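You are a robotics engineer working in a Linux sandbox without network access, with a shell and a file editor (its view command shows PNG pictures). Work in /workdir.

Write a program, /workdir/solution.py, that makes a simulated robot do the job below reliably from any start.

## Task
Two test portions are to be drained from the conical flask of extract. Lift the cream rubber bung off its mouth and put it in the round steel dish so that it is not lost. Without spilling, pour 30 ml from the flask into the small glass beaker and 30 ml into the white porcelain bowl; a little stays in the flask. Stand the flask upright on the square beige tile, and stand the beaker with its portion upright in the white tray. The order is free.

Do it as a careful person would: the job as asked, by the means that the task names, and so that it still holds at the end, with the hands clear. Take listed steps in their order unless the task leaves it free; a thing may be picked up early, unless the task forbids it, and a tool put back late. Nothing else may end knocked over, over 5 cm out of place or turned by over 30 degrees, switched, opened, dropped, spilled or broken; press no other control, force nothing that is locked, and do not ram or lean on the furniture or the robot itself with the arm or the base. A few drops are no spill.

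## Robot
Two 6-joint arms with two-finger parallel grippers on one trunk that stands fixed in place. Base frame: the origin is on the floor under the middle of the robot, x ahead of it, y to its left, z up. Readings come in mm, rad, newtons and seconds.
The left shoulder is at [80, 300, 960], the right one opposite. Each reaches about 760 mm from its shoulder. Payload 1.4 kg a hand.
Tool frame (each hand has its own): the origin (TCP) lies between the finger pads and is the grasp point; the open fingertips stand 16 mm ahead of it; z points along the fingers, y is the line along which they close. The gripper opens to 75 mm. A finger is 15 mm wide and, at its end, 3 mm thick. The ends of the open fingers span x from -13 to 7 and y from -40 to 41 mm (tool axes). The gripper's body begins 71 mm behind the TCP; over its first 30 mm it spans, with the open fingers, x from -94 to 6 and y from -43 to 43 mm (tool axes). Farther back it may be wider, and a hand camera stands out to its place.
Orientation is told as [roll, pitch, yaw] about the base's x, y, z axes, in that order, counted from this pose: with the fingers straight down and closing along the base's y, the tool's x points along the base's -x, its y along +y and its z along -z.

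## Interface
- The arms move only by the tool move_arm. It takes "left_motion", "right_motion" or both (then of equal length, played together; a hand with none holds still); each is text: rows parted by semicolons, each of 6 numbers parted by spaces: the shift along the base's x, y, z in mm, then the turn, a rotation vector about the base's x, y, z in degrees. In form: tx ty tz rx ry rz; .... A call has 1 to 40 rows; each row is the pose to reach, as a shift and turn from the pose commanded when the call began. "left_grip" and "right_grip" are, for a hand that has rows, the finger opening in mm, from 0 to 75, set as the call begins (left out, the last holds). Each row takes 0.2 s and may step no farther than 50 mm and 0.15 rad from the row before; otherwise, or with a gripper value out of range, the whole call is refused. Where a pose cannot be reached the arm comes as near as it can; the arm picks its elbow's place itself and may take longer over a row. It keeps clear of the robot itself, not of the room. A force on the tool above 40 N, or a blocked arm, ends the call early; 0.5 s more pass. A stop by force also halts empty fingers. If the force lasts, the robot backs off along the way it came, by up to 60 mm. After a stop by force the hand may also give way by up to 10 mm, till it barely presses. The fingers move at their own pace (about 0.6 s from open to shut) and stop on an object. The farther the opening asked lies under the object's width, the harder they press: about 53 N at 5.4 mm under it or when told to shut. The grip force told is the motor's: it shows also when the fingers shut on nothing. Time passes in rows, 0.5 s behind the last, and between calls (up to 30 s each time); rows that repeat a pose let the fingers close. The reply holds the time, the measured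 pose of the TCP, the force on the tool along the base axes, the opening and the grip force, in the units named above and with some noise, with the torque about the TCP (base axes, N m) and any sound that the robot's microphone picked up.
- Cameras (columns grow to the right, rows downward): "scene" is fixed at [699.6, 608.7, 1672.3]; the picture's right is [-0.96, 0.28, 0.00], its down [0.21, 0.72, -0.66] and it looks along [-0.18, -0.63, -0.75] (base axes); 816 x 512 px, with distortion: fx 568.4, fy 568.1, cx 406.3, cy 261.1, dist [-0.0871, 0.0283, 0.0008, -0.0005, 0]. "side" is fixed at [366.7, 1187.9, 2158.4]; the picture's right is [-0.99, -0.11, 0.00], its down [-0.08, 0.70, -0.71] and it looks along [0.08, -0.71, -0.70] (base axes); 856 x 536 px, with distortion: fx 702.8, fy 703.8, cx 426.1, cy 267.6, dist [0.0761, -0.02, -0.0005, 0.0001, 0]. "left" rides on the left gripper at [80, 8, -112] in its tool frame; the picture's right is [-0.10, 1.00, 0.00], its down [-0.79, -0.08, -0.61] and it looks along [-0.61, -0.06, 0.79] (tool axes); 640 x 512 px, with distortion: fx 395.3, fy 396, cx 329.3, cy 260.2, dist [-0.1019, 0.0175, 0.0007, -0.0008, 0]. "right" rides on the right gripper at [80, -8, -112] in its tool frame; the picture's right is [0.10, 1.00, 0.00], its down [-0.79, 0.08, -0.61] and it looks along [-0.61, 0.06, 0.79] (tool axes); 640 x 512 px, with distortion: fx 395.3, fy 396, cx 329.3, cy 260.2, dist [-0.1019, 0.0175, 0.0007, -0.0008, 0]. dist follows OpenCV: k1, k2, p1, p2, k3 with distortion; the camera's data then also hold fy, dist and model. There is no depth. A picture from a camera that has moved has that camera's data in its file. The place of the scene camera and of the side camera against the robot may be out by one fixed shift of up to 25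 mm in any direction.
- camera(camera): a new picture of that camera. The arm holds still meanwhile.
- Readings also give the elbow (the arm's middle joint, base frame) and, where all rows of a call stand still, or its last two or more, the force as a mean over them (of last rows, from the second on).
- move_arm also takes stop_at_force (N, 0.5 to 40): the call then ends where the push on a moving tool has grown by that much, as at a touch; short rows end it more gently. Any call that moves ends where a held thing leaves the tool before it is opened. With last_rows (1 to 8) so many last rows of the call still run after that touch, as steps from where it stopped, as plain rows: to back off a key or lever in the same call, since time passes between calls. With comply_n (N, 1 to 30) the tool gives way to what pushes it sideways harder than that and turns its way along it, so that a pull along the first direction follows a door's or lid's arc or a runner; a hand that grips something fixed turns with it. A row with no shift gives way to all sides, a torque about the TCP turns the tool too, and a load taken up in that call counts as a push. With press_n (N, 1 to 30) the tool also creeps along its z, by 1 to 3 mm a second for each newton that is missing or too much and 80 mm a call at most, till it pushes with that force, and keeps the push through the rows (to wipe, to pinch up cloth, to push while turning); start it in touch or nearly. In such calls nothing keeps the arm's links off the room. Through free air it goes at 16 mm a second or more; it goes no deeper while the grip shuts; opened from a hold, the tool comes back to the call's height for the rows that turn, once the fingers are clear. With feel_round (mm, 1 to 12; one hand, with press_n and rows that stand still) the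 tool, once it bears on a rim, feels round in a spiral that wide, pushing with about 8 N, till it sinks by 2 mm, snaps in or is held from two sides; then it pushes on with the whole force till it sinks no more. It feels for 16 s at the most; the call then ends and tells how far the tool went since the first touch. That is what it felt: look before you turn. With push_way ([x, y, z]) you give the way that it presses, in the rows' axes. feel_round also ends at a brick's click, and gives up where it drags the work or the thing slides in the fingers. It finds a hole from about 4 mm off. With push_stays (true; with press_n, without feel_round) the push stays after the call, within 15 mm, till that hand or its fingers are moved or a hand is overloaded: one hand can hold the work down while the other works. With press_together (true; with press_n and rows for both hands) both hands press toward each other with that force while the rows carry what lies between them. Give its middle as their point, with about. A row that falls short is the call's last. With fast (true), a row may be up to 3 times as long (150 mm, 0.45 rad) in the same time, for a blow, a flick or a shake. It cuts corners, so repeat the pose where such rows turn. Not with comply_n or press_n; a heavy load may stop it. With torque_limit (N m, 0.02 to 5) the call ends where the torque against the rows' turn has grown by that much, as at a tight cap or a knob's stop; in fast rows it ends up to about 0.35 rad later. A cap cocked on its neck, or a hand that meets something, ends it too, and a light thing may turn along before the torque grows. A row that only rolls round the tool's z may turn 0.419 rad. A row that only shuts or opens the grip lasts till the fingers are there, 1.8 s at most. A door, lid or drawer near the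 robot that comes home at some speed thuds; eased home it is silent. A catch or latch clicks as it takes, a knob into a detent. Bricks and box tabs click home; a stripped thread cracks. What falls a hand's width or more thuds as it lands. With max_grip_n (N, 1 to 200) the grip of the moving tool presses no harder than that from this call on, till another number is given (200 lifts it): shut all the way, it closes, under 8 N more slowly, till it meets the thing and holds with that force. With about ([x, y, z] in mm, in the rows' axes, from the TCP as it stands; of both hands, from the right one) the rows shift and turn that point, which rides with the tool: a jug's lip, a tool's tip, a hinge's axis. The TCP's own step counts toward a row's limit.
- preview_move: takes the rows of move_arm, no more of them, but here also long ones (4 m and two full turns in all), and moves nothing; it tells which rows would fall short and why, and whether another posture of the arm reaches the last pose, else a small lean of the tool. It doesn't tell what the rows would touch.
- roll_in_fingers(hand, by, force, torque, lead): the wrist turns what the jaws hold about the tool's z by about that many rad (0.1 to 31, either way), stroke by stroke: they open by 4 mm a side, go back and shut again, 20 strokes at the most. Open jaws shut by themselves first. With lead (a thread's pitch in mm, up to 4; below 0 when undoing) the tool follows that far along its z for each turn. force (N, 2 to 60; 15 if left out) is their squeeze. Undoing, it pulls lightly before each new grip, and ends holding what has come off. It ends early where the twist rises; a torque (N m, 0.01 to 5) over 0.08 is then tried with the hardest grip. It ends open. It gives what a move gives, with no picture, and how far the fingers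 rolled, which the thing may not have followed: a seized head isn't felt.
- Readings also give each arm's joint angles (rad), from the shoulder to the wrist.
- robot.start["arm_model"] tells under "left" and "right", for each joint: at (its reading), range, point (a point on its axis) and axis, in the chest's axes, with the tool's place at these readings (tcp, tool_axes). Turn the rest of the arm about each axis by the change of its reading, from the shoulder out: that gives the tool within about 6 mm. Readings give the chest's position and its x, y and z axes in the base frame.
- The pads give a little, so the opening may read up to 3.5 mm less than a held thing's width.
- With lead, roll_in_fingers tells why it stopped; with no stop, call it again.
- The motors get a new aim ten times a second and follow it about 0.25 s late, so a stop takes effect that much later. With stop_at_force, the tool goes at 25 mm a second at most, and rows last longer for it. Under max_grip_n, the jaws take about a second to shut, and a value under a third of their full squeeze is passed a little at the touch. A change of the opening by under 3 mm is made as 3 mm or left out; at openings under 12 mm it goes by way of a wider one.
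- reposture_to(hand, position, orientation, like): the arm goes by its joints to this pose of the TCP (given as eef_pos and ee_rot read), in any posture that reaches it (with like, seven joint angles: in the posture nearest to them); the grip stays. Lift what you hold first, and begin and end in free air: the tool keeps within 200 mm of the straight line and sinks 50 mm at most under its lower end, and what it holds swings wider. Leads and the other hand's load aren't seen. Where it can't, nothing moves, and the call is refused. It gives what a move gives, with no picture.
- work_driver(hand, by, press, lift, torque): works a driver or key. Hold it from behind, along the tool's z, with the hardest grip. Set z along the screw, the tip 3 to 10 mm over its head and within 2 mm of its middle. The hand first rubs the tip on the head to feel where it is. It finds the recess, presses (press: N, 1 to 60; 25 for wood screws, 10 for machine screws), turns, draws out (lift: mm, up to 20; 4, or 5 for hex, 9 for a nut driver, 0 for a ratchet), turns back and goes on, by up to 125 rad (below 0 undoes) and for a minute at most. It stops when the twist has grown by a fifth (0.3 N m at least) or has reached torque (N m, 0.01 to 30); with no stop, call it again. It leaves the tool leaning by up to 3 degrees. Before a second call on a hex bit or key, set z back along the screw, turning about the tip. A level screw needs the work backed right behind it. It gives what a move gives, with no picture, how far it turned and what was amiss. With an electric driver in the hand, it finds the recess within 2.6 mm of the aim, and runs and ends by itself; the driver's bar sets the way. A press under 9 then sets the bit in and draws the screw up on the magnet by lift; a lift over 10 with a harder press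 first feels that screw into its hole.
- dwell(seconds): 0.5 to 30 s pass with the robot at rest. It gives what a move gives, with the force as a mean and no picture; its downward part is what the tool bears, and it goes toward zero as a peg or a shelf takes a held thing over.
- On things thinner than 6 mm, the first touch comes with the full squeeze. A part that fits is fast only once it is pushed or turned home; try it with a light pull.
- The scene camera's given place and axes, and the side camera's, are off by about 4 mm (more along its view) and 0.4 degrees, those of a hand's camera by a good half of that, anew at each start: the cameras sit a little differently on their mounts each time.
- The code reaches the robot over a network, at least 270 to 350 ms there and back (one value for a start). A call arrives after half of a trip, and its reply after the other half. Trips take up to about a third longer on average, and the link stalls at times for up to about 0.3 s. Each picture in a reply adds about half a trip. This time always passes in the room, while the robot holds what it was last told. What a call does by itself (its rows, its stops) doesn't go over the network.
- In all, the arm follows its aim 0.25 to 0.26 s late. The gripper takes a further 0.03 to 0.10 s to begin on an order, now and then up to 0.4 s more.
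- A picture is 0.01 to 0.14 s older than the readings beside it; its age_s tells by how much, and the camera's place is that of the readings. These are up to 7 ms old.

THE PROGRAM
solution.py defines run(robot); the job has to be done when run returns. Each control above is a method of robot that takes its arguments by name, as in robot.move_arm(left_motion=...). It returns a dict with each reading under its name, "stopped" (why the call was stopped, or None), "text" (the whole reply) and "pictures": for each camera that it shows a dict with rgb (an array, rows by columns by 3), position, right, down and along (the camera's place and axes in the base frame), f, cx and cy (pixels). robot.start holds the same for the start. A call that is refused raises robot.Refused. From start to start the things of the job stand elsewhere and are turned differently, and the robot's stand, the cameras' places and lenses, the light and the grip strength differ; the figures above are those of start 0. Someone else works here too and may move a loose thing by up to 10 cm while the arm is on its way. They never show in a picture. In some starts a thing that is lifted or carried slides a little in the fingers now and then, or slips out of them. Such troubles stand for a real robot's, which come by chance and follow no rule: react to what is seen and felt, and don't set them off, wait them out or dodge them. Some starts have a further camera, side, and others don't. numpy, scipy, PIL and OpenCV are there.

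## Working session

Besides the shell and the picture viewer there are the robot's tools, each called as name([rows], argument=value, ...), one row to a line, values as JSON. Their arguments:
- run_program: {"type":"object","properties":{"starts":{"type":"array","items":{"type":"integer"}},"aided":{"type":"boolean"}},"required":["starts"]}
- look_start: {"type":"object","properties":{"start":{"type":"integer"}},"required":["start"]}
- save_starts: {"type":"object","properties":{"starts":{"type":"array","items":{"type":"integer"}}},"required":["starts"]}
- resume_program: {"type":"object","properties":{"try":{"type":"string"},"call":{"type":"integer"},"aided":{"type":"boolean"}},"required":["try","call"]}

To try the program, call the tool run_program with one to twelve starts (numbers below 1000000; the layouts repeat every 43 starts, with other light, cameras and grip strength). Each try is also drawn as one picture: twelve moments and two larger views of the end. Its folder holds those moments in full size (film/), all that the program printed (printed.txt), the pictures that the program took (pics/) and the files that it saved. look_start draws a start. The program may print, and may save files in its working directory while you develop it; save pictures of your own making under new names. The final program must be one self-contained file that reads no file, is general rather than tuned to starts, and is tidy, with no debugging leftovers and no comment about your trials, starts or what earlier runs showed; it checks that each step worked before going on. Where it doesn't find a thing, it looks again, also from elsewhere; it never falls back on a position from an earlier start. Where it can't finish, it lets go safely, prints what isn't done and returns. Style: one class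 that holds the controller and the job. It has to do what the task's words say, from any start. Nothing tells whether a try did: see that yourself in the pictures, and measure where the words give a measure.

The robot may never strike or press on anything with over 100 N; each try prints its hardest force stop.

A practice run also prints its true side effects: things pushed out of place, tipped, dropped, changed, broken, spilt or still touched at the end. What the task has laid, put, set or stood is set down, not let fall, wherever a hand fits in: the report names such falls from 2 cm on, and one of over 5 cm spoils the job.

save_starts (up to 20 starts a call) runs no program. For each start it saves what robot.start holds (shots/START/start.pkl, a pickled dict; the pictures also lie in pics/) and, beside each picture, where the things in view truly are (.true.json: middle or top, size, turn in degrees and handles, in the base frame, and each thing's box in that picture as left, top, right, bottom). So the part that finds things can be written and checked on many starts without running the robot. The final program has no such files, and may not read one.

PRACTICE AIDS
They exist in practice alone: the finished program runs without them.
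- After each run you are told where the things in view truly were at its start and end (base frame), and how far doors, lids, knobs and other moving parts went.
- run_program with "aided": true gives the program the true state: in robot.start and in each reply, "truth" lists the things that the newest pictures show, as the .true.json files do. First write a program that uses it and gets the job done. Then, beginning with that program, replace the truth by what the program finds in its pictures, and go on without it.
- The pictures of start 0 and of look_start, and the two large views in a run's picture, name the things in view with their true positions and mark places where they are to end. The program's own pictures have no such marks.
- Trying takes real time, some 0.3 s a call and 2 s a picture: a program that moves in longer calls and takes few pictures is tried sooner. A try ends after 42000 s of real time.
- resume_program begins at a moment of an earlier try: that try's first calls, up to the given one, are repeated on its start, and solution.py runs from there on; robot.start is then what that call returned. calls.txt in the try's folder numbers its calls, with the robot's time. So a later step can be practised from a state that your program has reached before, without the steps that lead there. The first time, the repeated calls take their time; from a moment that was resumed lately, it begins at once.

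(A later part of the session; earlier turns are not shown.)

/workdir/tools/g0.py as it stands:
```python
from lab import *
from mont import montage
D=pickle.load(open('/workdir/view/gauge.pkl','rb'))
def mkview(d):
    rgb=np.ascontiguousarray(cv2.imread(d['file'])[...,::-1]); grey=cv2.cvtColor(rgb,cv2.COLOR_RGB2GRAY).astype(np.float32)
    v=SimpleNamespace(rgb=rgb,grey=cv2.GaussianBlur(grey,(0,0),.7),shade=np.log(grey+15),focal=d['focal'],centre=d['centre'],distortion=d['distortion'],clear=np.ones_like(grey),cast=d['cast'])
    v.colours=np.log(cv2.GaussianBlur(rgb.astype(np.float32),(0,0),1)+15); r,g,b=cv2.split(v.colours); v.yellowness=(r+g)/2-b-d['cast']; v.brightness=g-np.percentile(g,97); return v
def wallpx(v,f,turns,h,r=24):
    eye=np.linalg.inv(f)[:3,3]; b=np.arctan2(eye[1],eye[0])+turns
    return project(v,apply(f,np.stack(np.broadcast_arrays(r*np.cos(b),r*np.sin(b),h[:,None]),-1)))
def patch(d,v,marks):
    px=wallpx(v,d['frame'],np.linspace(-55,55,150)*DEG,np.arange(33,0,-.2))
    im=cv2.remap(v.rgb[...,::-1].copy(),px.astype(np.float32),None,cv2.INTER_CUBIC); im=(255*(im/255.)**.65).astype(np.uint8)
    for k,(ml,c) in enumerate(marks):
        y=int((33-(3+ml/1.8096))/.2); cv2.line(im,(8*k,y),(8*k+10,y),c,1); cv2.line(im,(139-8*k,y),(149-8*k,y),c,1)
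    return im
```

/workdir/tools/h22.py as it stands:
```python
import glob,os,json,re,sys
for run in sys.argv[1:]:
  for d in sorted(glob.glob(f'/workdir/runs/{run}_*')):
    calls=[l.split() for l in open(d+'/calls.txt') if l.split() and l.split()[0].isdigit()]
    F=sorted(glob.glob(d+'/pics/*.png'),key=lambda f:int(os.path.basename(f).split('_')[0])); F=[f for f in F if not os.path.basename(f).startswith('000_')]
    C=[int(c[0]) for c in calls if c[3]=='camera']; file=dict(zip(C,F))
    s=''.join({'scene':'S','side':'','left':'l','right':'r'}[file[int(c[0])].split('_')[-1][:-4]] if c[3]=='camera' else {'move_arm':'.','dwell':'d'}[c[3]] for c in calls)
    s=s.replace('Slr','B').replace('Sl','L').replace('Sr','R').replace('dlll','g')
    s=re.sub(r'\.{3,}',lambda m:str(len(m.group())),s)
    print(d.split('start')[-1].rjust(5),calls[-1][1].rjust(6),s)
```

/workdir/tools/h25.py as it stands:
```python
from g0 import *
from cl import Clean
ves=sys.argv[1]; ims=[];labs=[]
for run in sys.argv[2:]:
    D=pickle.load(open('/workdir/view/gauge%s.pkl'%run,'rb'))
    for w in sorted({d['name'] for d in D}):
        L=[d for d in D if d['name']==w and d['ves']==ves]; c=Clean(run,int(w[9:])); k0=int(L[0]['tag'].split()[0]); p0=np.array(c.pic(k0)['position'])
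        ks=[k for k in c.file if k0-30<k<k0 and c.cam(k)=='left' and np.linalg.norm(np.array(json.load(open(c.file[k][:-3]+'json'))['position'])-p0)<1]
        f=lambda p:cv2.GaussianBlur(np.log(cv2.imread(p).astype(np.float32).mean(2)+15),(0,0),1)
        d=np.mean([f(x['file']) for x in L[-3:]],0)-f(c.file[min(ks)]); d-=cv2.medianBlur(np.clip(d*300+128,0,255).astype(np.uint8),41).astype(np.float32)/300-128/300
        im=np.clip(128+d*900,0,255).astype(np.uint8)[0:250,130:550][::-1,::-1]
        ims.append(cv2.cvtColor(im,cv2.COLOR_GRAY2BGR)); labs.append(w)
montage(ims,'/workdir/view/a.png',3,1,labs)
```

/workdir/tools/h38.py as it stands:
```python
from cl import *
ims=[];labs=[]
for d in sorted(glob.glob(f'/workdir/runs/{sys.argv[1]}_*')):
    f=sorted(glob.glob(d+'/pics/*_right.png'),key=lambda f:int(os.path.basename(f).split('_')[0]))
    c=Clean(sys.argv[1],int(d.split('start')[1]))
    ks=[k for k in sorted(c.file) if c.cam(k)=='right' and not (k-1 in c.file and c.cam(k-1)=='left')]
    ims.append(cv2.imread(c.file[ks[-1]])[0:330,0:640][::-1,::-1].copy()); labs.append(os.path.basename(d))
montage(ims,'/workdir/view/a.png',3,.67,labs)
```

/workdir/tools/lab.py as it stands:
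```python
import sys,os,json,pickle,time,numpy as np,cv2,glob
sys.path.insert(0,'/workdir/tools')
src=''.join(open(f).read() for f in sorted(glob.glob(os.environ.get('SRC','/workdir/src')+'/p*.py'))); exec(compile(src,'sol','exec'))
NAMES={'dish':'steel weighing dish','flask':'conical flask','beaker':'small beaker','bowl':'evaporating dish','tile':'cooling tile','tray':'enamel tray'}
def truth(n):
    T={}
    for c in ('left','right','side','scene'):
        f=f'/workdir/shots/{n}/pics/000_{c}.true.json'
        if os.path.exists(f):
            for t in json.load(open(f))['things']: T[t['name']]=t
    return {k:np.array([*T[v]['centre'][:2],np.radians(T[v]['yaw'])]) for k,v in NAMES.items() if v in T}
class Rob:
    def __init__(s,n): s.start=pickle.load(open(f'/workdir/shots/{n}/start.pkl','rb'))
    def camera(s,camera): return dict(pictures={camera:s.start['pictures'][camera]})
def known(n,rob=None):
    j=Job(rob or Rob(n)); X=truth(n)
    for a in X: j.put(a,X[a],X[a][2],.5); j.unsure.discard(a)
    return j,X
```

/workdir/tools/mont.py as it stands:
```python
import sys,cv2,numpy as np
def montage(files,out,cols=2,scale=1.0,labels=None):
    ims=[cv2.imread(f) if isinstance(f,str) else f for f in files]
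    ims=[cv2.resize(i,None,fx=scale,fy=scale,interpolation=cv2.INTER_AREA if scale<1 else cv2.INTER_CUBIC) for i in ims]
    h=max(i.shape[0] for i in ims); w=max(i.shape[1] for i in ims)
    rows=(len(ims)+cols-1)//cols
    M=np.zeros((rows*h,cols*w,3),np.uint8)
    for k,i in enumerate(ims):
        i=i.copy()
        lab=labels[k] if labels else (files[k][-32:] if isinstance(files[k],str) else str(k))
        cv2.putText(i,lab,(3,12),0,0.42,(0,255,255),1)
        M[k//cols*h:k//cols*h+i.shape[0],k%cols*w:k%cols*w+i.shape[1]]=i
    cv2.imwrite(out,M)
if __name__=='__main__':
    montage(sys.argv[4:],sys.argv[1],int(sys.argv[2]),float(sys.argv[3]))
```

run_program(starts=[30433,68262,85519,33638,73067,92619,83195,23567,12598,52084], aided=false)

```text
start 30433: the program ran to its end; ended at 483 s after 309 calls; force stops 0; side effects: none; picture: runs/038_start30433/film.png
truly, at the start (base frame, mm): rubber bung middle [712.0, 59.0, 939.0], turned 3.0 degrees; steel weighing dish middle [476.0, -298.0, 805.0], turned 86.0 degrees; conical flask middle [713.0, 59.0, 857.0], turned 3.0 degrees; small beaker middle [581.0, 81.0, 824.0], turned -14.0 degrees; evaporating dish middle [519.0, -76.0, 805.0], turned 171.0 degrees; cooling tile middle [684.0, -203.0, 794.0], turned 158.0 degrees; enamel tray middle [650.0, 220.0, 799.0], turned 0.0 degrees; moisture analyser power switch middle [676.0, 390.0, 833.0], turned to -0.0 degrees (shut 0.0, open 24.0); moisture analyser stop key middle [697.0, 395.0, 865.0], slid to -0.0 (shut 0.0, open 3.0); moisture analyser start key middle [720.0, 395.0, 865.0], slid to -0.0 (shut 0.0, open 3.0); weighing left drawer middle [625.0, 327.0, 576.0], slid to 0.0 (shut 0.0, open 360.0)
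truly, at the end (base frame, mm): rubber bung middle [474.0, -299.0, 805.0], turned 15.0 degrees; steel weighing dish middle [477.0, -298.0, 805.0], turned 86.0 degrees; conical flask middle [684.0, -200.0, 869.0], turned 55.0 degrees; small beaker middle [651.0, 219.0, 828.0], turned 0.0 degrees; evaporating dish middle [519.0, -76.0, 805.0], turned 171.0 degrees; cooling tile middle [684.0, -203.0, 794.0], turned 158.0 degrees; enamel tray middle [650.0, 220.0, 799.0], turned 0.0 degrees; moisture analyser power switch middle [676.0, 390.0, 833.0], turned to -0.0 degrees (shut 0.0, open 24.0); moisture analyser stop key middle [697.0, 395.0, 865.0], slid to -0.0 (shut 0.0, open 3.0); moisture analyser start key middle [720.0, 395.0, 865.0], slid to -0.0 (shut 0.0, open 3.0)
truly, parts that move: moisture analyser power switch turns from 0 (shut) to 24 (open) degrees: -0 at the start, -0 to -0 on the way, -0 at the end; moisture analyser stop key slides from 0 (shut) to 3 (open) mm: -0 at the start, -0 to -0 on the way, -0 at the end; moisture analyser start key slides from 0 (shut) to 3 (open) mm: -0 at the start, -0 to -0 on the way, -0 at the end; weighing left drawer slides from 0 (shut) to 360 (open) mm: 0 at the start, 0 to 0 on the way, 0 at the end; weighing right drawer slides from 0 (shut) to 360 (open) mm: 0 at the start, 0 to 0 on the way, 0 at the end; moisture analyser lid turns from 0 (shut) to 85 (open) degrees: -0 at the start, -0 to -0 on the way, -0 at the end
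done, with 30 ml in the beaker and 29 ml in the bowl

start 68262: the program ran to its end; ended at 397 s after 248 calls; force stops 0; side effects: none; picture: runs/038_start68262/film.png
truly, at the start (base frame, mm): rubber bung middle [700.0, -63.0, 939.0], turned -163.0 degrees; steel weighing dish middle [531.0, -265.0, 805.0], turned -33.0 degrees; conical flask middle [699.0, -63.0, 857.0], turned -163.0 degrees; small beaker middle [550.0, -5.0, 824.0], turned -110.0 degrees; evaporating dish middle [547.0, -138.0, 805.0], turned 103.0 degrees; cooling tile middle [728.0, -269.0, 794.0], turned -9.0 degrees; enamel tray middle [700.0, 220.0, 799.0], turned 0.0 degrees; moisture analyser power switch middle [726.0, 390.0, 833.0], turned to -0.0 degrees (shut 0.0, open 24.0); moisture analyser stop key middle [747.0, 395.0, 865.0], slid to -0.0 (shut 0.0, open 3.0); moisture analyser start key middle [770.0, 395.0, 865.0], slid to -0.0 (shut 0.0, open 3.0); weighing left drawer middle [675.0, 327.0, 576.0], slid to 0.0 (shut 0.0, open 360.0)
truly, at the end (base frame, mm): rubber bung middle [520.0, -268.0, 805.0], turned -177.0 degrees; steel weighing dish middle [531.0, -265.0, 805.0], turned -33.0 degrees; conical flask middle [728.0, -267.0, 869.0], turned 179.0 degrees; small beaker middle [714.0, 220.0, 828.0], turned -85.0 degrees; evaporating dish middle [547.0, -138.0, 805.0], turned 103.0 degrees; cooling tile middle [728.0, -269.0, 794.0], turned -9.0 degrees; enamel tray middle [700.0, 220.0, 799.0], turned 0.0 degrees
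truly, parts that move: moisture analyser power switch turns from 0 (shut) to 24 (open) degrees: -0 at the start, -0 to -0 on the way, -0 at the end; moisture analyser stop key slides from 0 (shut) to 3 (open) mm: -0 at the start, -0 to -0 on the way, -0 at the end; moisture analyser start key slides from 0 (shut) to 3 (open) mm: -0 at the start, -0 to -0 on the way, -0 at the end; weighing left drawer slides from 0 (shut) to 360 (open) mm: 0 at the start, 0 to 0 on the way, 0 at the end; weighing right drawer slides from 0 (shut) to 360 (open) mm: 0 at the start, 0 to 0 on the way, 0 at the end; moisture analyser lid turns from 0 (shut) to 85 (open) degrees: -0 at the start, -0 to -0 on the way, -0 at the end
done, with 29 ml in the beaker and 28 ml in the bowl

start 85519: the program ran to its end; ended at 606 s after 376 calls; force stops 0; side effects: none; picture: runs/038_start85519/film.png
truly, at the start (base frame, mm): rubber bung middle [750.0, 52.0, 939.0], turned -8.0 degrees; steel weighing dish middle [535.0, -204.0, 805.0], turned 48.0 degrees; conical flask middle [751.0, 52.0, 857.0], turned -8.0 degrees; small beaker middle [646.0, 106.0, 824.0], turned 127.0 degrees; evaporating dish middle [623.0, -14.0, 805.0], turned 12.0 degrees; cooling tile middle [727.0, -180.0, 794.0], turned 167.0 degrees; enamel tray middle [595.0, 298.0, 799.0], turned 94.0 degrees; moisture analyser power switch middle [726.0, 390.0, 833.0], turned to -0.0 degrees (shut 0.0, open 24.0); moisture analyser stop key middle [747.0, 395.0, 865.0], slid to -0.0 (shut 0.0, open 3.0); moisture analyser start key middle [770.0, 395.0, 865.0], slid to -0.0 (shut 0.0, open 3.0); weighing left drawer middle [675.0, 327.0, 576.0], slid to 0.0 (shut 0.0, open 360.0)
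truly, at the end (base frame, mm): rubber bung middle [527.0, -205.0, 805.0], turned -29.0 degrees; steel weighing dish middle [535.0, -204.0, 805.0], turned 48.0 degrees; conical flask middle [730.0, -181.0, 869.0], turned -10.0 degrees; small beaker middle [598.0, 299.0, 828.0], turned 144.0 degrees; evaporating dish middle [623.0, -14.0, 805.0], turned 12.0 degrees; cooling tile middle [727.0, -180.0, 794.0], turned 167.0 degrees; enamel tray middle [595.0, 298.0, 799.0], turned 94.0 degrees
truly, parts that move: moisture analyser power switch turns from 0 (shut) to 24 (open) degrees: -0 at the start, -0 to -0 on the way, -0 at the end; moisture analyser stop key slides from 0 (shut) to 3 (open) mm: -0 at the start, -0 to -0 on the way, -0 at the end; moisture analyser start key slides from 0 (shut) to 3 (open) mm: -0 at the start, -0 to -0 on the way, -0 at the end; weighing left drawer slides from 0 (shut) to 360 (open) mm: 0 at the start, 0 to 0 on the way, 0 at the end; weighing right drawer slides from 0 (shut) to 360 (open) mm: 0 at the start, 0 to 0 on the way, 0 at the end; moisture analyser lid turns from 0 (shut) to 85 (open) degrees: -0 at the start, -0 to -0 on the way, -0 at the end
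done, with 29 ml in the beaker and 31 ml in the bowl

start 33638: the program ran to its end; ended at 541 s after 351 calls; force stops 0; side effects: none; picture: runs/038_start33638/film.png
truly, at the start (base frame, mm): rubber bung middle [753.0, 42.0, 939.0], turned -83.0 degrees; steel weighing dish middle [486.0, -157.0, 805.0], turned 15.0 degrees; conical flask middle [753.0, 41.0, 857.0], turned -83.0 degrees; small beaker middle [612.0, 87.0, 824.0], turned 3.0 degrees; evaporating dish middle [580.0, -1.0, 805.0], turned -5.0 degrees; cooling tile middle [686.0, -214.0, 794.0], turned 148.0 degrees; enamel tray middle [565.0, 278.0, 799.0], turned -91.0 degrees; moisture analyser power switch middle [676.0, 390.0, 833.0], turned to -0.0 degrees (shut 0.0, open 24.0); moisture analyser stop key middle [697.0, 395.0, 865.0], slid to -0.0 (shut 0.0, open 3.0); moisture analyser start key middle [720.0, 395.0, 865.0], slid to -0.0 (shut 0.0, open 3.0); weighing left drawer middle [625.0, 327.0, 576.0], slid to 0.0 (shut 0.0, open 360.0); field soil clod middle [581.0, 700.0, 801.0], turned 10.0 degrees; moisture tin middle [580.0, 700.0, 802.0], turned -90.0 degrees; weighing right drawer middle [625.0, -68.0, 576.0], slid to 0.0 (shut 0.0, open 360.0)
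truly, at the end (base frame, mm): rubber bung middle [476.0, -164.0, 805.0], turned -102.0 degrees; steel weighing dish middle [486.0, -157.0, 805.0], turned 15.0 degrees; conical flask middle [685.0, -215.0, 869.0], turned -140.0 degrees; small beaker middle [567.0, 277.0, 828.0], turned 0.0 degrees; evaporating dish middle [580.0, -1.0, 805.0], turned -5.0 degrees; cooling tile middle [686.0, -214.0, 794.0], turned 148.0 degrees; enamel tray middle [565.0, 278.0, 799.0], turned -91.0 degrees; moisture analyser power switch middle [676.0, 390.0, 833.0], turned to -0.0 degrees (shut 0.0, open 24.0); moisture analyser stop key middle [697.0, 395.0, 865.0], slid to -0.0 (shut 0.0, open 3.0); moisture analyser start key middle [720.0, 395.0, 865.0], slid to -0.0 (shut 0.0, open 3.0)
truly, parts that move: moisture analyser power switch turns from 0 (shut) to 24 (open) degrees: -0 at the start, -0 to -0 on the way, -0 at the end; moisture analyser stop key slides from 0 (shut) to 3 (open) mm: -0 at the start, -0 to -0 on the way, -0 at the end; moisture analyser start key slides from 0 (shut) to 3 (open) mm: -0 at the start, -0 to -0 on the way, -0 at the end; weighing left drawer slides from 0 (shut) to 360 (open) mm: 0 at the start, 0 to 0 on the way, 0 at the end; weighing right drawer slides from 0 (shut) to 360 (open) mm: 0 at the start, 0 to 0 on the way, 0 at the end; moisture analyser lid turns from 0 (shut) to 85 (open) degrees: -0 at the start, -0 to -0 on the way, -0 at the end
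done, with 29 ml in the beaker and 30 ml in the bowl

start 73067: the program ran to its end; ended at 417 s after 252 calls; force stops 0; side effects: none; picture: runs/038_start73067/film.png
truly, at the start (base frame, mm): rubber bung middle [719.0, -12.0, 939.0], turned 121.0 degrees; steel weighing dish middle [495.0, -141.0, 805.0], turned 29.0 degrees; conical flask middle [718.0, -11.0, 857.0], turned 121.0 degrees; small beaker middle [490.0, 69.0, 824.0], turned -93.0 degrees; evaporating dish middle [510.0, -30.0, 805.0], turned 0.0 degrees; cooling tile middle [672.0, -194.0, 794.0], turned 173.0 degrees; enamel tray middle [558.0, 302.0, 799.0], turned 99.0 degrees; moisture analyser power switch middle [676.0, 390.0, 833.0], turned to -0.0 degrees (shut 0.0, open 24.0); moisture analyser stop key middle [697.0, 395.0, 865.0], slid to -0.0 (shut 0.0, open 3.0); moisture analyser start key middle [720.0, 395.0, 865.0], slid to -0.0 (shut 0.0, open 3.0); weighing left drawer middle [625.0, 327.0, 576.0], slid to 0.0 (shut 0.0, open 360.0); weighing right drawer middle [625.0, -68.0, 576.0], slid to 0.0 (shut 0.0, open 360.0)
truly, at the end (base frame, mm): rubber bung middle [485.0, -147.0, 805.0], turned 128.0 degrees; steel weighing dish middle [495.0, -141.0, 805.0], turned 29.0 degrees; conical flask middle [669.0, -191.0, 869.0], turned 104.0 degrees; small beaker middle [563.0, 304.0, 828.0], turned -65.0 degrees; evaporating dish middle [510.0, -30.0, 805.0], turned 0.0 degrees; cooling tile middle [672.0, -194.0, 794.0], turned 173.0 degrees; enamel tray middle [558.0, 302.0, 799.0], turned 99.0 degrees; moisture analyser power switch middle [676.0, 390.0, 833.0], turned to -0.0 degrees (shut 0.0, open 24.0); moisture analyser stop key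 middle [697.0, 395.0, 865.0], slid to -0.0 (shut 0.0, open 3.0); moisture analyser start key middle [720.0, 395.0, 865.0], slid to -0.0 (shut 0.0, open 3.0)
truly, parts that move: moisture analyser power switch turns from 0 (shut) to 24 (open) degrees: -0 at the start, -0 to -0 on the way, -0 at the end; moisture analyser stop key slides from 0 (shut) to 3 (open) mm: -0 at the start, -0 to -0 on the way, -0 at the end; moisture analyser start key slides from 0 (shut) to 3 (open) mm: -0 at the start, -0 to -0 on the way, -0 at the end; weighing left drawer slides from 0 (shut) to 360 (open) mm: 0 at the start, 0 to 0 on the way, 0 at the end; weighing right drawer slides from 0 (shut) to 360 (open) mm: 0 at the start, 0 to 0 on the way, 0 at the end; moisture analyser lid turns from 0 (shut) to 85 (open) degrees: -0 at the start, -0 to -0 on the way, -0 at the end
done, with 28 ml in the beaker and 30 ml in the bowl

start 92619: the program ran to its end; ended at 706 s after 424 calls; force stops 0; side effects: none; picture: runs/038_start92619/film.png
truly, at the start (base frame, mm): rubber bung middle [797.0, 66.0, 939.0], turned -63.0 degrees; steel weighing dish middle [541.0, -243.0, 805.0], turned 172.0 degrees; conical flask middle [798.0, 65.0, 857.0], turned -63.0 degrees; small beaker middle [634.0, 111.0, 824.0], turned 33.0 degrees; evaporating dish middle [539.0, -35.0, 805.0], turned -161.0 degrees; cooling tile middle [705.0, -79.0, 794.0], turned 179.0 degrees; enamel tray middle [738.0, 294.0, 799.0], turned -179.0 degrees; moisture analyser power switch middle [726.0, 440.0, 833.0], turned to -0.0 degrees (shut 0.0, open 24.0); moisture analyser stop key middle [747.0, 445.0, 865.0], slid to -0.0 (shut 0.0, open 3.0); moisture analyser start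 key middle [770.0, 445.0, 865.0], slid to -0.0 (shut 0.0, open 3.0); weighing left drawer middle [675.0, 377.0, 576.0], slid to 0.0 (shut 0.0, open 360.0)
truly, at the end (base frame, mm): rubber bung middle [535.0, -244.0, 805.0], turned -103.0 degrees; steel weighing dish middle [541.0, -243.0, 805.0], turned 172.0 degrees; conical flask middle [709.0, -82.0, 869.0], turned -88.0 degrees; small beaker middle [707.0, 295.0, 828.0], turned 47.0 degrees; evaporating dish middle [539.0, -35.0, 805.0], turned -161.0 degrees; cooling tile middle [705.0, -79.0, 794.0], turned 179.0 degrees; enamel tray middle [738.0, 294.0, 799.0], turned -179.0 degrees
truly, parts that move: moisture analyser power switch turns from 0 (shut) to 24 (open) degrees: -0 at the start, -0 to -0 on the way, -0 at the end; moisture analyser stop key slides from 0 (shut) to 3 (open) mm: -0 at the start, -0 to -0 on the way, -0 at the end; moisture analyser start key slides from 0 (shut) to 3 (open) mm: -0 at the start, -0 to -0 on the way, -0 at the end; weighing left drawer slides from 0 (shut) to 360 (open) mm: 0 at the start, 0 to 0 on the way, 0 at the end; weighing right drawer slides from 0 (shut) to 360 (open) mm: 0 at the start, 0 to 0 on the way, 0 at the end; moisture analyser lid turns from 0 (shut) to 85 (open) degrees: -0 at the start, -0 to -0 on the way, -0 at the end
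only the fingertips reach the flask; taking it anew
done, with 30 ml in the beaker and 30 ml in the bowl

start 83195: the program ran to its end; ended at 544 s after 336 calls; force stops 0; side effects: none; picture: runs/038_start83195/film.png
truly, at the start (base frame, mm): rubber bung middle [749.0, 14.0, 939.0], turned -133.0 degrees; steel weighing dish middle [487.0, -239.0, 805.0], turned 142.0 degrees; conical flask middle [748.0, 13.0, 857.0], turned -133.0 degrees; small beaker middle [511.0, 94.0, 824.0], turned 107.0 degrees; evaporating dish middle [507.0, -90.0, 805.0], turned -26.0 degrees; cooling tile middle [669.0, -242.0, 794.0], turned 96.0 degrees; enamel tray middle [568.0, 242.0, 799.0], turned -177.0 degrees; moisture analyser power switch middle [676.0, 390.0, 833.0], turned to -0.0 degrees (shut 0.0, open 24.0); moisture analyser stop key middle [697.0, 395.0, 865.0], slid to -0.0 (shut 0.0, open 3.0); moisture analyser start key middle [720.0, 395.0, 865.0], slid to -0.0 (shut 0.0, open 3.0); weighing left drawer middle [625.0, 327.0, 576.0], slid to 0.0 (shut 0.0, open 360.0); weighing right drawer middle [625.0, -68.0, 576.0], slid to 0.0 (shut 0.0, open 360.0); field soil clod middle [581.0, 700.0, 801.0], turned 10.0 degrees; moisture tin middle [580.0, 700.0, 802.0], turned -90.0 degrees
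truly, at the end (base frame, mm): rubber bung middle [486.0, -240.0, 805.0], turned -150.0 degrees; steel weighing dish middle [488.0, -239.0, 805.0], turned 141.0 degrees; conical flask middle [671.0, -241.0, 869.0], turned -154.0 degrees; small beaker middle [569.0, 241.0, 828.0], turned 125.0 degrees; evaporating dish middle [507.0, -90.0, 805.0], turned -26.0 degrees; cooling tile middle [669.0, -242.0, 794.0], turned 96.0 degrees; enamel tray middle [568.0, 242.0, 799.0], turned -177.0 degrees; moisture analyser power switch middle [676.0, 390.0, 833.0], turned to -0.0 degrees (shut 0.0, open 24.0); moisture analyser stop key middle [697.0, 395.0, 865.0], slid to -0.0 (shut 0.0, open 3.0); moisture analyser start key middle [720.0, 395.0, 865.0], slid to -0.0 (shut 0.0, open 3.0)
truly, parts that move: moisture analyser power switch turns from 0 (shut) to 24 (open) degrees: -0 at the start, -0 to -0 on the way, -0 at the end; moisture analyser stop key slides from 0 (shut) to 3 (open) mm: -0 at the start, -0 to -0 on the way, -0 at the end; moisture analyser start key slides from 0 (shut) to 3 (open) mm: -0 at the start, -0 to -0 on the way, -0 at the end; weighing left drawer slides from 0 (shut) to 360 (open) mm: 0 at the start, 0 to 0 on the way, 0 at the end; weighing right drawer slides from 0 (shut) to 360 (open) mm: 0 at the start, 0 to 0 on the way, 0 at the end; moisture analyser lid turns from 0 (shut) to 85 (open) degrees: -0 at the start, -0 to -0 on the way, -0 at the end
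done, with 30 ml in the beaker and 28 ml in the bowl

start 23567: the program ran to its end; ended at 394 s after 245 calls; force stops 0; side effects: none; picture: runs/038_start23567/film.png
truly, at the start (base frame, mm): rubber bung middle [682.0, -27.0, 939.0], turned 79.0 degrees; steel weighing dish middle [504.0, -148.0, 805.0], turned -171.0 degrees; conical flask middle [682.0, -26.0, 857.0], turned 79.0 degrees; small beaker middle [634.0, 81.0, 824.0], turned -107.0 degrees; evaporating dish middle [493.0, 4.0, 805.0], turned 69.0 degrees; cooling tile middle [691.0, -172.0, 794.0], turned 6.0 degrees; enamel tray middle [650.0, 220.0, 799.0], turned 0.0 degrees; moisture analyser power switch middle [676.0, 390.0, 833.0], turned to -0.0 degrees (shut 0.0, open 24.0); moisture analyser stop key middle [697.0, 395.0, 865.0], slid to -0.0 (shut 0.0, open 3.0); moisture analyser start key middle [720.0, 395.0, 865.0], slid to -0.0 (shut 0.0, open 3.0); weighing left drawer middle [625.0, 327.0, 576.0], slid to 0.0 (shut 0.0, open 360.0); weighing right drawer middle [625.0, -68.0, 576.0], slid to 0.0 (shut 0.0, open 360.0)
truly, at the end (base frame, mm): rubber bung middle [498.0, -149.0, 805.0], turned 70.0 degrees; steel weighing dish middle [504.0, -148.0, 805.0], turned -171.0 degrees; conical flask middle [694.0, -169.0, 869.0], turned 38.0 degrees; small beaker middle [655.0, 220.0, 828.0], turned -93.0 degrees; evaporating dish middle [493.0, 4.0, 805.0], turned 69.0 degrees; cooling tile middle [691.0, -172.0, 794.0], turned 6.0 degrees; enamel tray middle [650.0, 220.0, 799.0], turned 0.0 degrees; moisture analyser power switch middle [676.0, 390.0, 833.0], turned to -0.0 degrees (shut 0.0, open 24.0); moisture analyser stop key middle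 [697.0, 395.0, 865.0], slid to -0.0 (shut 0.0, open 3.0); moisture analyser start key middle [720.0, 395.0, 865.0], slid to -0.0 (shut 0.0, open 3.0)
truly, parts that move: moisture analyser power switch turns from 0 (shut) to 24 (open) degrees: -0 at the start, -0 to -0 on the way, -0 at the end; moisture analyser stop key slides from 0 (shut) to 3 (open) mm: -0 at the start, -0 to -0 on the way, -0 at the end; moisture analyser start key slides from 0 (shut) to 3 (open) mm: -0 at the start, -0 to -0 on the way, -0 at the end; weighing left drawer slides from 0 (shut) to 360 (open) mm: 0 at the start, 0 to 0 on the way, 0 at the end; weighing right drawer slides from 0 (shut) to 360 (open) mm: 0 at the start, 0 to 0 on the way, 0 at the end; moisture analyser lid turns from 0 (shut) to 85 (open) degrees: -0 at the start, -0 to -0 on the way, -0 at the end
done, with 31 ml in the beaker and 30 ml in the bowl

start 12598: the program ran to its end; ended at 427 s after 266 calls; force stops 0; side effects: none; picture: runs/038_start12598/film.png
truly, at the start (base frame, mm): rubber bung middle [739.0, 56.0, 939.0], turned -17.0 degrees; steel weighing dish middle [521.0, -91.0, 805.0], turned 12.0 degrees; conical flask middle [740.0, 56.0, 857.0], turned -17.0 degrees; small beaker middle [608.0, 129.0, 824.0], turned 164.0 degrees; evaporating dish middle [484.0, 78.0, 805.0], turned 49.0 degrees; cooling tile middle [693.0, -127.0, 794.0], turned 143.0 degrees; enamel tray middle [650.0, 320.0, 799.0], turned 0.0 degrees; moisture analyser power switch middle [676.0, 490.0, 833.0], turned to -0.0 degrees (shut 0.0, open 24.0); moisture analyser stop key middle [697.0, 495.0, 865.0], slid to -0.0 (shut 0.0, open 3.0); moisture analyser start key middle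 [720.0, 495.0, 865.0], slid to -0.0 (shut 0.0, open 3.0); weighing left drawer middle [625.0, 427.0, 576.0], slid to 0.0 (shut 0.0, open 360.0)
truly, at the end (base frame, mm): rubber bung middle [510.0, -85.0, 805.0], turned -50.0 degrees; steel weighing dish middle [522.0, -91.0, 805.0], turned 12.0 degrees; conical flask middle [698.0, -126.0, 869.0], turned -30.0 degrees; small beaker middle [656.0, 321.0, 828.0], turned -177.0 degrees; evaporating dish middle [484.0, 78.0, 805.0], turned 49.0 degrees; cooling tile middle [693.0, -127.0, 794.0], turned 143.0 degrees; enamel tray middle [650.0, 320.0, 799.0], turned 0.0 degrees; moisture analyser power switch middle [676.0, 490.0, 833.0], turned to -0.0 degrees (shut 0.0, open 24.0)
truly, parts that move: moisture analyser power switch turns from 0 (shut) to 24 (open) degrees: -0 at the start, -0 to -0 on the way, -0 at the end; moisture analyser stop key slides from 0 (shut) to 3 (open) mm: -0 at the start, -0 to -0 on the way, -0 at the end; moisture analyser start key slides from 0 (shut) to 3 (open) mm: -0 at the start, -0 to -0 on the way, -0 at the end; weighing left drawer slides from 0 (shut) to 360 (open) mm: 0 at the start, 0 to 0 on the way, 0 at the end; weighing right drawer slides from 0 (shut) to 360 (open) mm: 0 at the start, 0 to 0 on the way, 0 at the end; moisture analyser lid turns from 0 (shut) to 85 (open) degrees: -0 at the start, -0 to -0 on the way, -0 at the end
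done, with 32 ml in the beaker and 32 ml in the bowl

start 52084: the program ran to its end; ended at 483 s after 303 calls; force stops 0; side effects: none; picture: runs/038_start52084/film.png
truly, at the start (base frame, mm): rubber bung middle [724.0, 56.0, 939.0], turned 6.0 degrees; steel weighing dish middle [515.0, -192.0, 805.0], turned -162.0 degrees; conical flask middle [725.0, 56.0, 857.0], turned 6.0 degrees; small beaker middle [493.0, 67.0, 824.0], turned -75.0 degrees; evaporating dish middle [495.0, -70.0, 805.0], turned -168.0 degrees; cooling tile middle [690.0, -167.0, 794.0], turned -175.0 degrees; enamel tray middle [650.0, 220.0, 799.0], turned 0.0 degrees; moisture analyser power switch middle [676.0, 390.0, 833.0], turned to -0.0 degrees (shut 0.0, open 24.0); moisture analyser stop key middle [697.0, 395.0, 865.0], slid to -0.0 (shut 0.0, open 3.0); moisture analyser start key middle [720.0, 395.0, 865.0], slid to -0.0 (shut 0.0, open 3.0); weighing left drawer middle [625.0, 327.0, 576.0], slid to 0.0 (shut 0.0, open 360.0); field soil clod middle [581.0, 700.0, 801.0], turned 10.0 degrees; moisture tin middle [580.0, 700.0, 802.0], turned -90.0 degrees; weighing right drawer middle [625.0, -68.0, 576.0], slid to 0.0 (shut 0.0, open 360.0)
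truly, at the end (base frame, mm): rubber bung middle [509.0, -195.0, 805.0], turned -8.0 degrees; steel weighing dish middle [515.0, -193.0, 805.0], turned -162.0 degrees; conical flask middle [696.0, -171.0, 869.0], turned -15.0 degrees; small beaker middle [652.0, 222.0, 828.0], turned -49.0 degrees; evaporating dish middle [495.0, -70.0, 805.0], turned -168.0 degrees; cooling tile middle [690.0, -167.0, 794.0], turned -175.0 degrees; enamel tray middle [650.0, 220.0, 799.0], turned 0.0 degrees; moisture analyser power switch middle [676.0, 390.0, 833.0], turned to -0.0 degrees (shut 0.0, open 24.0); moisture analyser stop key middle [697.0, 395.0, 865.0], slid to -0.0 (shut 0.0, open 3.0); moisture analyser start key middle [720.0, 395.0, 865.0], slid to -0.0 (shut 0.0, open 3.0)
truly, parts that move: moisture analyser power switch turns from 0 (shut) to 24 (open) degrees: -0 at the start, -0 to -0 on the way, -0 at the end; moisture analyser stop key slides from 0 (shut) to 3 (open) mm: -0 at the start, -0 to -0 on the way, -0 at the end; moisture analyser start key slides from 0 (shut) to 3 (open) mm: -0 at the start, -0 to -0 on the way, -0 at the end; weighing left drawer slides from 0 (shut) to 360 (open) mm: 0 at the start, 0 to 0 on the way, 0 at the end; weighing right drawer slides from 0 (shut) to 360 (open) mm: 0 at the start, 0 to 0 on the way, 0 at the end; moisture analyser lid turns from 0 (shut) to 85 (open) degrees: -0 at the start, -0 to -0 on the way, -0 at the end
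done, with 29 ml in the beaker and 30 ml in the bowl
```

save_starts(starts=[30433,68262,85519,33638,73067,92619,83195,23567,12598,52084])

```text
shots/30433: start.pkl, pics/000_scene.true.json, pics/000_right.true.json, pics/000_left.true.json, pics/000_side.true.json
shots/68262: start.pkl, pics/000_scene.true.json, pics/000_right.true.json, pics/000_left.true.json, pics/000_side.true.json
shots/85519: start.pkl, pics/000_scene.true.json, pics/000_right.true.json, pics/000_left.true.json, pics/000_side.true.json
shots/33638: start.pkl, pics/000_scene.true.json, pics/000_right.true.json, pics/000_left.true.json, pics/000_side.true.json
shots/73067: start.pkl, pics/000_scene.true.json, pics/000_right.true.json, pics/000_left.true.json, pics/000_side.true.json
shots/92619: start.pkl, pics/000_scene.true.json, pics/000_right.true.json, pics/000_left.true.json, pics/000_side.true.json
shots/83195: start.pkl, pics/000_scene.true.json, pics/000_right.true.json, pics/000_left.true.json, pics/000_side.true.json
shots/23567: start.pkl, pics/000_scene.true.json, pics/000_right.true.json, pics/000_left.true.json, pics/000_side.true.json
shots/12598: start.pkl, pics/000_scene.true.json, pics/000_right.true.json, pics/000_left.true.json, pics/000_side.true.json
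shots/52084: start.pkl, pics/000_scene.true.json, pics/000_right.true.json, pics/000_left.true.json, pics/000_side.true.json
```

```bash
cd /workdir/tools && export OMP_NUM_THREADS=1 OPENBLAS_NUM_THREADS=1; cat h37.py; cat c6.py; for s in 30433 68262 85519 33638 73067 92619 83195 23567 12598 52084; do echo -n "$s side: "; ls ../runs/038_start$s/pics | grep -c side; done
```

```text
from lab import *
from mont import montage
ims=[];labs=[]
for run in sys.argv[1:]:
    for d in sorted(glob.glob(f'/workdir/runs/{run}_*')):
        f=sorted(glob.glob(d+'/film/*.png'))[-1]
        ims.append(cv2.imread(f)[70:380,120:450].copy()); labs.append(os.path.basename(d))
montage(ims,'/workdir/view/a.png',4,.98,labs)
from cl import *
run=sys.argv[1]; D=[]
for d in sorted(glob.glob(f'/workdir/runs/{run}_*')):
    n=int(d.split('start')[1]); R=Clean(run,n); j=R.job(); last=None; groups=[]
    for r in R.rests:
        p=np.array(R.pic(r+1)['position'])
        if last is None or np.linalg.norm(p-last)>3: groups.append([])
        groups[-1].append(r); last=p
    T={int(c[0]):float(c[1]) for c in R.calls}
    for g in groups:
        v=R.view(j,g[-1]+1); j.portions['beaker']=30; j.fuse([v],['tray','tile','bowl','dish'])
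        if j.presence([v],'beaker')[0]<.3 and g is groups[0]: j.unsure.add('flask'); print(n,'refind',j.find([v],'beaker',WORK_AREA,.3))
        j.fuse([v],['beaker'])
        ves=min(('beaker','bowl'),key=lambda x:np.linalg.norm(project(v,apply(j.relative(v,x),UP*17))-[340,125]))
        e=np.linalg.inv(j.relative(v,ves))[:3,3]-UP*17
        print(n,ves,'d%d e%d'%(np.linalg.norm(e),np.degrees(np.arcsin(e[2]/np.linalg.norm(e)))),end=': ')
        for r in g:
            rest=R.calls[r-3][3]=='move_arm' and R.calls[r-2][3]=='move_arm'; print('R'*rest,end='')
            for k in (r+1,r+2,r+3):
                v=R.view(j,k); fr=j.relative(v,ves); f=fitted(v,contour(ves,np.linalg.inv(fr)[:3,3],filled=True),fr); x=volume(ves,(beaker_level if ves=='beaker' else bowl_level)(v,f))
                D.append(dict(name=f'{run}_start{n}',ves=ves,rest=rest,tag='%d %d'%(k,r),file=R.file[k],frame=f,prior=fr,cast=j.cast['left'],focal=v.focal,centre=v.centre,distortion=v.distortion,old=x)); print('%.0f'%x,end=' ')
            print('|',end=' ')
        print()
pickle.dump(D,open(f'/workdir/view/gauge{run}.pkl','wb'))
30433 side: 86
68262 side: 68
85519 side: 104
33638 side: 104
73067 side: 68
92619 side: 126
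83195 side: 92
23567 side: 68
12598 side: 68
52084 side: 86
```

```bash
cd /workdir/tools && export OMP_NUM_THREADS=1 OPENBLAS_NUM_THREADS=1; python h37.py 038 && cp ../view/a.png ../view/end038.png; python c6.py 038
```

```text
12598 beaker d353 e38: R0 0 0 | 0 15 0 | 20 21 20 | 25 26 29 | 33 33 33 | R32 32 32 | 
12598 bowl d321 e47: R0 0 0 | 0 0 0 | 0 0 0 | 8 5 7 | 16 16 17 | 21 24 21 | 26 26 25 | 30 29 34 | R32 32 33 | 
23567 beaker d357 e37: R0 0 0 | 0 0 0 | 19 20 20 | 25 26 26 | 31 31 31 | R31 31 31 | 
23567 bowl d353 e47: R0 0 11 | 11 9 12 | 16 16 17 | 25 27 27 | R30 31 30 | 
30433 beaker d358 e37: R0 0 0 | 0 0 0 | 19 18 20 | 22 23 22 | 26 29 29 | 31 31 31 | R30 30 30 | 
30433 bowl d357 e41: R0 0 22 | 6 4 5 | 11 15 15 | 17 16 17 | 29 25 27 | R30 29 30 | 
33638 refind True
33638 beaker d352 e34: R0 0 0 | 0 0 0 | 24 25 26 | 29 29 29 | 31 31 29 | R29 28 29 | 
33638 bowl d350 e47: R0 9 0 | 16 15 17 | 18 20 20 | 22 18 19 | 28 28 28 | R29 30 30 | 
52084 beaker d350 e38: R0 0 0 | 0 0 0 | 20 20 19 | 28 28 28 | 31 31 31 | R29 29 29 | 
52084 bowl d324 e47: R0 0 0 | 7 11 8 | 15 14 13 | 23 25 25 | 28 27 27 | R30 30 30 | 
68262 beaker d420 e37: R0 0 0 | 0 0 0 | 19 21 19 | 27 27 27 | 30 30 30 | R29 29 29 | 
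68262 bowl d349 e35: R0 19 0 | 11 10 11 | 17 19 18 | 26 26 27 | R28 29 28 | 
73067 beaker d326 e37: R0 0 0 | 0 0 0 | 17 17 18 | 29 28 28 | 31 31 31 | R28 28 28 | 
73067 bowl d352 e47: R0 0 0 | 11 8 10 | 18 17 16 | 29 29 29 | R31 30 30 | 
83195 beaker d341 e32: R0 0 0 | 0 40 0 | 19 19 19 | 25 25 26 | 28 29 29 | 31 31 31 | R30 30 30 | 
83195 bowl d345 e35: R0 2 0 | 4 6 5 | 20 19 19 | 19 19 19 | 24 26 27 | R27 26 26 | R27 29 28 | R28 28 28 | 
85519 refind True
85519 beaker d379 e38: R0 0 0 | 0 0 0 | 0 0 0 | 21 22 21 | 23 23 25 | 29 29 29 | 30 30 28 | R29 29 29 | 
85519 bowl d348 e41: R2 3 3 | 14 13 15 | 20 24 21 | 25 24 25 | 26 25 24 | 33 25 26 | 30 32 32 | R30 30 31 | 
92619 refind True
92619 beaker d423 e37: R0 0 0 | 0 0 0 | 20 19 20 | 25 26 24 | 29 29 28 | 31 31 31 | R30 30 30 | 
92619 bowl d351 e41: R0 0 0 | 4 1 3 | 14 14 15 | 21 21 21 | 26 27 31 | R27 26 27 | R33 34 34 | R30 30 30 | 
```

View /workdir/view/end038.png

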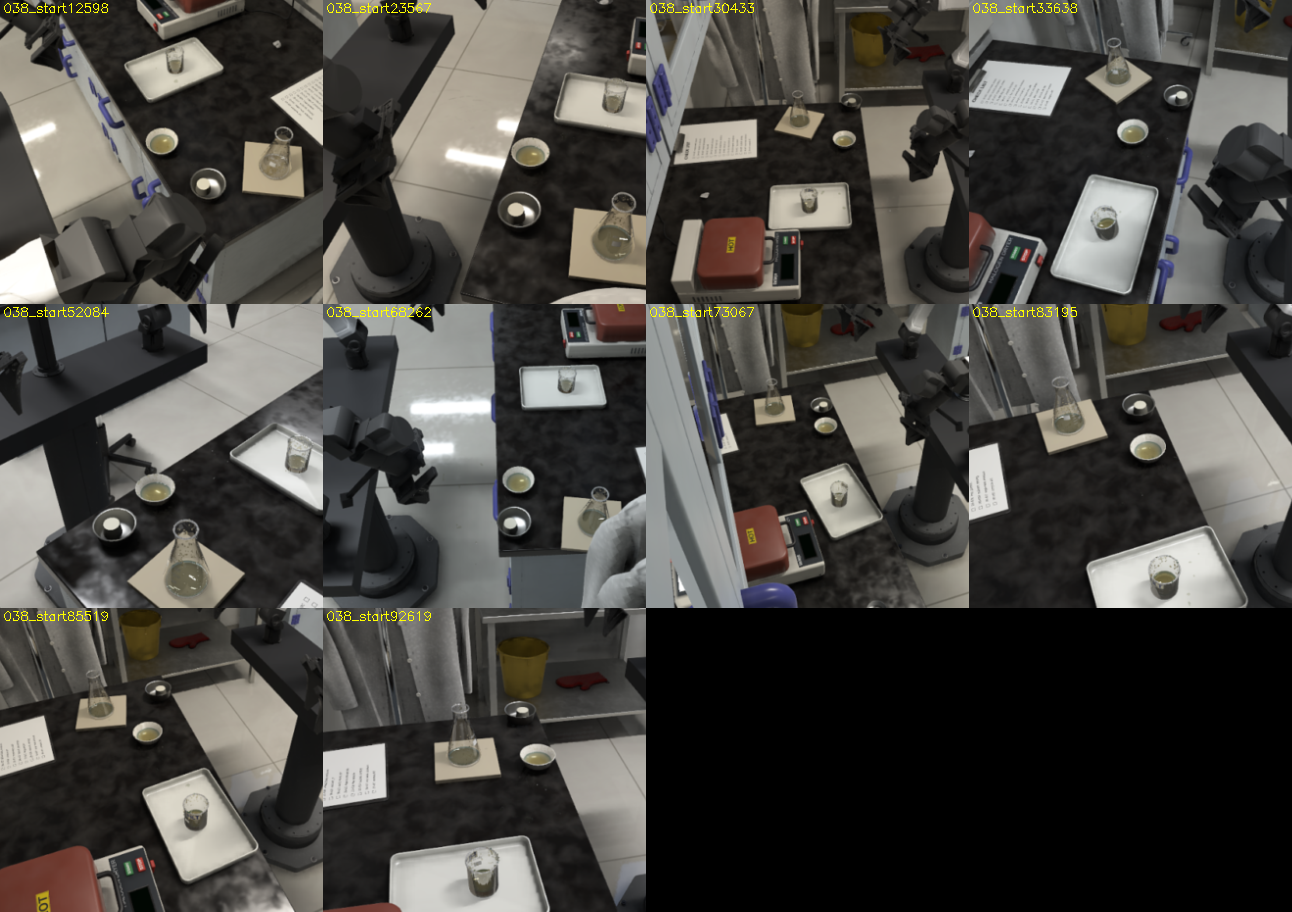

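```bash
cd /workdir/tools && export OMP_NUM_THREADS=1 OPENBLAS_NUM_THREADS=1; python h38.py 038 && cp ../view/a.png ../view/flask038.png; python h18.py 038 && cp ../view/a.png ../view/tray038.png; python h25.py beaker 038 && cp ../view/a.png ../view/dropsb038.png; python h25.py bowl 038 && cp ../view/a.png ../view/dropsw038.png; python h22.py 038
```

```text
12598  427.1 ..B.L.B.B.B3B.B.B6L..R.B.B.B4B.B.B.B.B..g.g.g.g.g..g..B.B.B.B..g.g.g.g.g.g.g.g..g..B.B6R..L.B.B.B4B.B.B5L.
23567  393.3 ..B.R.B.B.B3B.B.B7R.R.B.B.B4B.B.B.B.B..g.g.g.g.g..g..B.B.B.B..g.g.g.g..g..B.B5R..L.B.B.B4B.B.B5L.
30433  483.2 ..BB.L.B.B.B4B.B.B5L..R.B.B.B4B.B.B6R.R.B.B.B6B.B.B.B.B..g.g.g.g.g.g..g..B.B.B.B..g.g.g.g.g..g..B.B5R..L.B.B.B4B.B.B7L.
33638  541.2 ..BB.L.B.B.B4B.B.B5L.B.L.B.B.B3B.B.B5L..R.B.B.B4B.B.B8R.R.B.B.B4B.B.B.B.B..g.g.g.g.g..g..B.B.B.B..g.g.g.g.g..g..B.B5R..L.B.B.B3B.B.B6L.
52084  483.3 ..BB.L.B.B.B6B.B.B5L..R.B.B.B4B.B.B8R.R.B.B.B4B.B.B.B.B..g.g.g.g.g..g..B.B.B.B..g.g.g.g.g..g..B.B5R..L.B.B.B3B.B.B5L.
68262  397.0 ..B.R.B.B.B6B.B.B7R.R.B.B.B3B.B.B.B.B..g.g.g.g.g..g..B.B.B.B..g.g.g.g..g..B.B5R..L.B.B.B3B.B.B7L.
73067  416.7 ..B.R.B.B.B8B.B.B10R.R.B.B.B4B.B.B.B.B..g.g.g.g.g..g..B.B.B.B..g.g.g.g..g..B.B5R..L.B.B.B3B.B.B5L.
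83195  544.0 ..BB.R.B.B.B5B.B.B5R..R.B.B.B7B.B.B6R.R.B.B.B4B.B.B.B.B..g.g.g.g.g.g..g..B.B.B.B..g.g.g.g.g..gB.B.B..g..g..B.B5R..L.B.B.B4B.B.B6L.
85519  606.2 ..BB.L.B.B.B3B.B.B5L.B.L.B.B.B6B.B.B5L..R.B.B.B3B.B.B8R.R.B.B.B4B.B.B.B.B..g.g.g.g.g.g.g..g..B.B.B.B..g.g.g.g.g.g.g..g..B.B7R..L.B.B.B6B.B.B5L.
92619  705.6 ..BB.L.B.B.B5B.B.B5L.B.L.B.B.B3B.B4L.B.L.B.B.B4B.B.B5L..R.B.B.B3B.B.B6R.R.B.B.B4B.B.B.B.B..g.g.g.g.g.g..g..B.B.B.B..g.g.g.g.g..gB.B.B..g..g..B.B5R..L.B.B.B3B.B.B6L.
```

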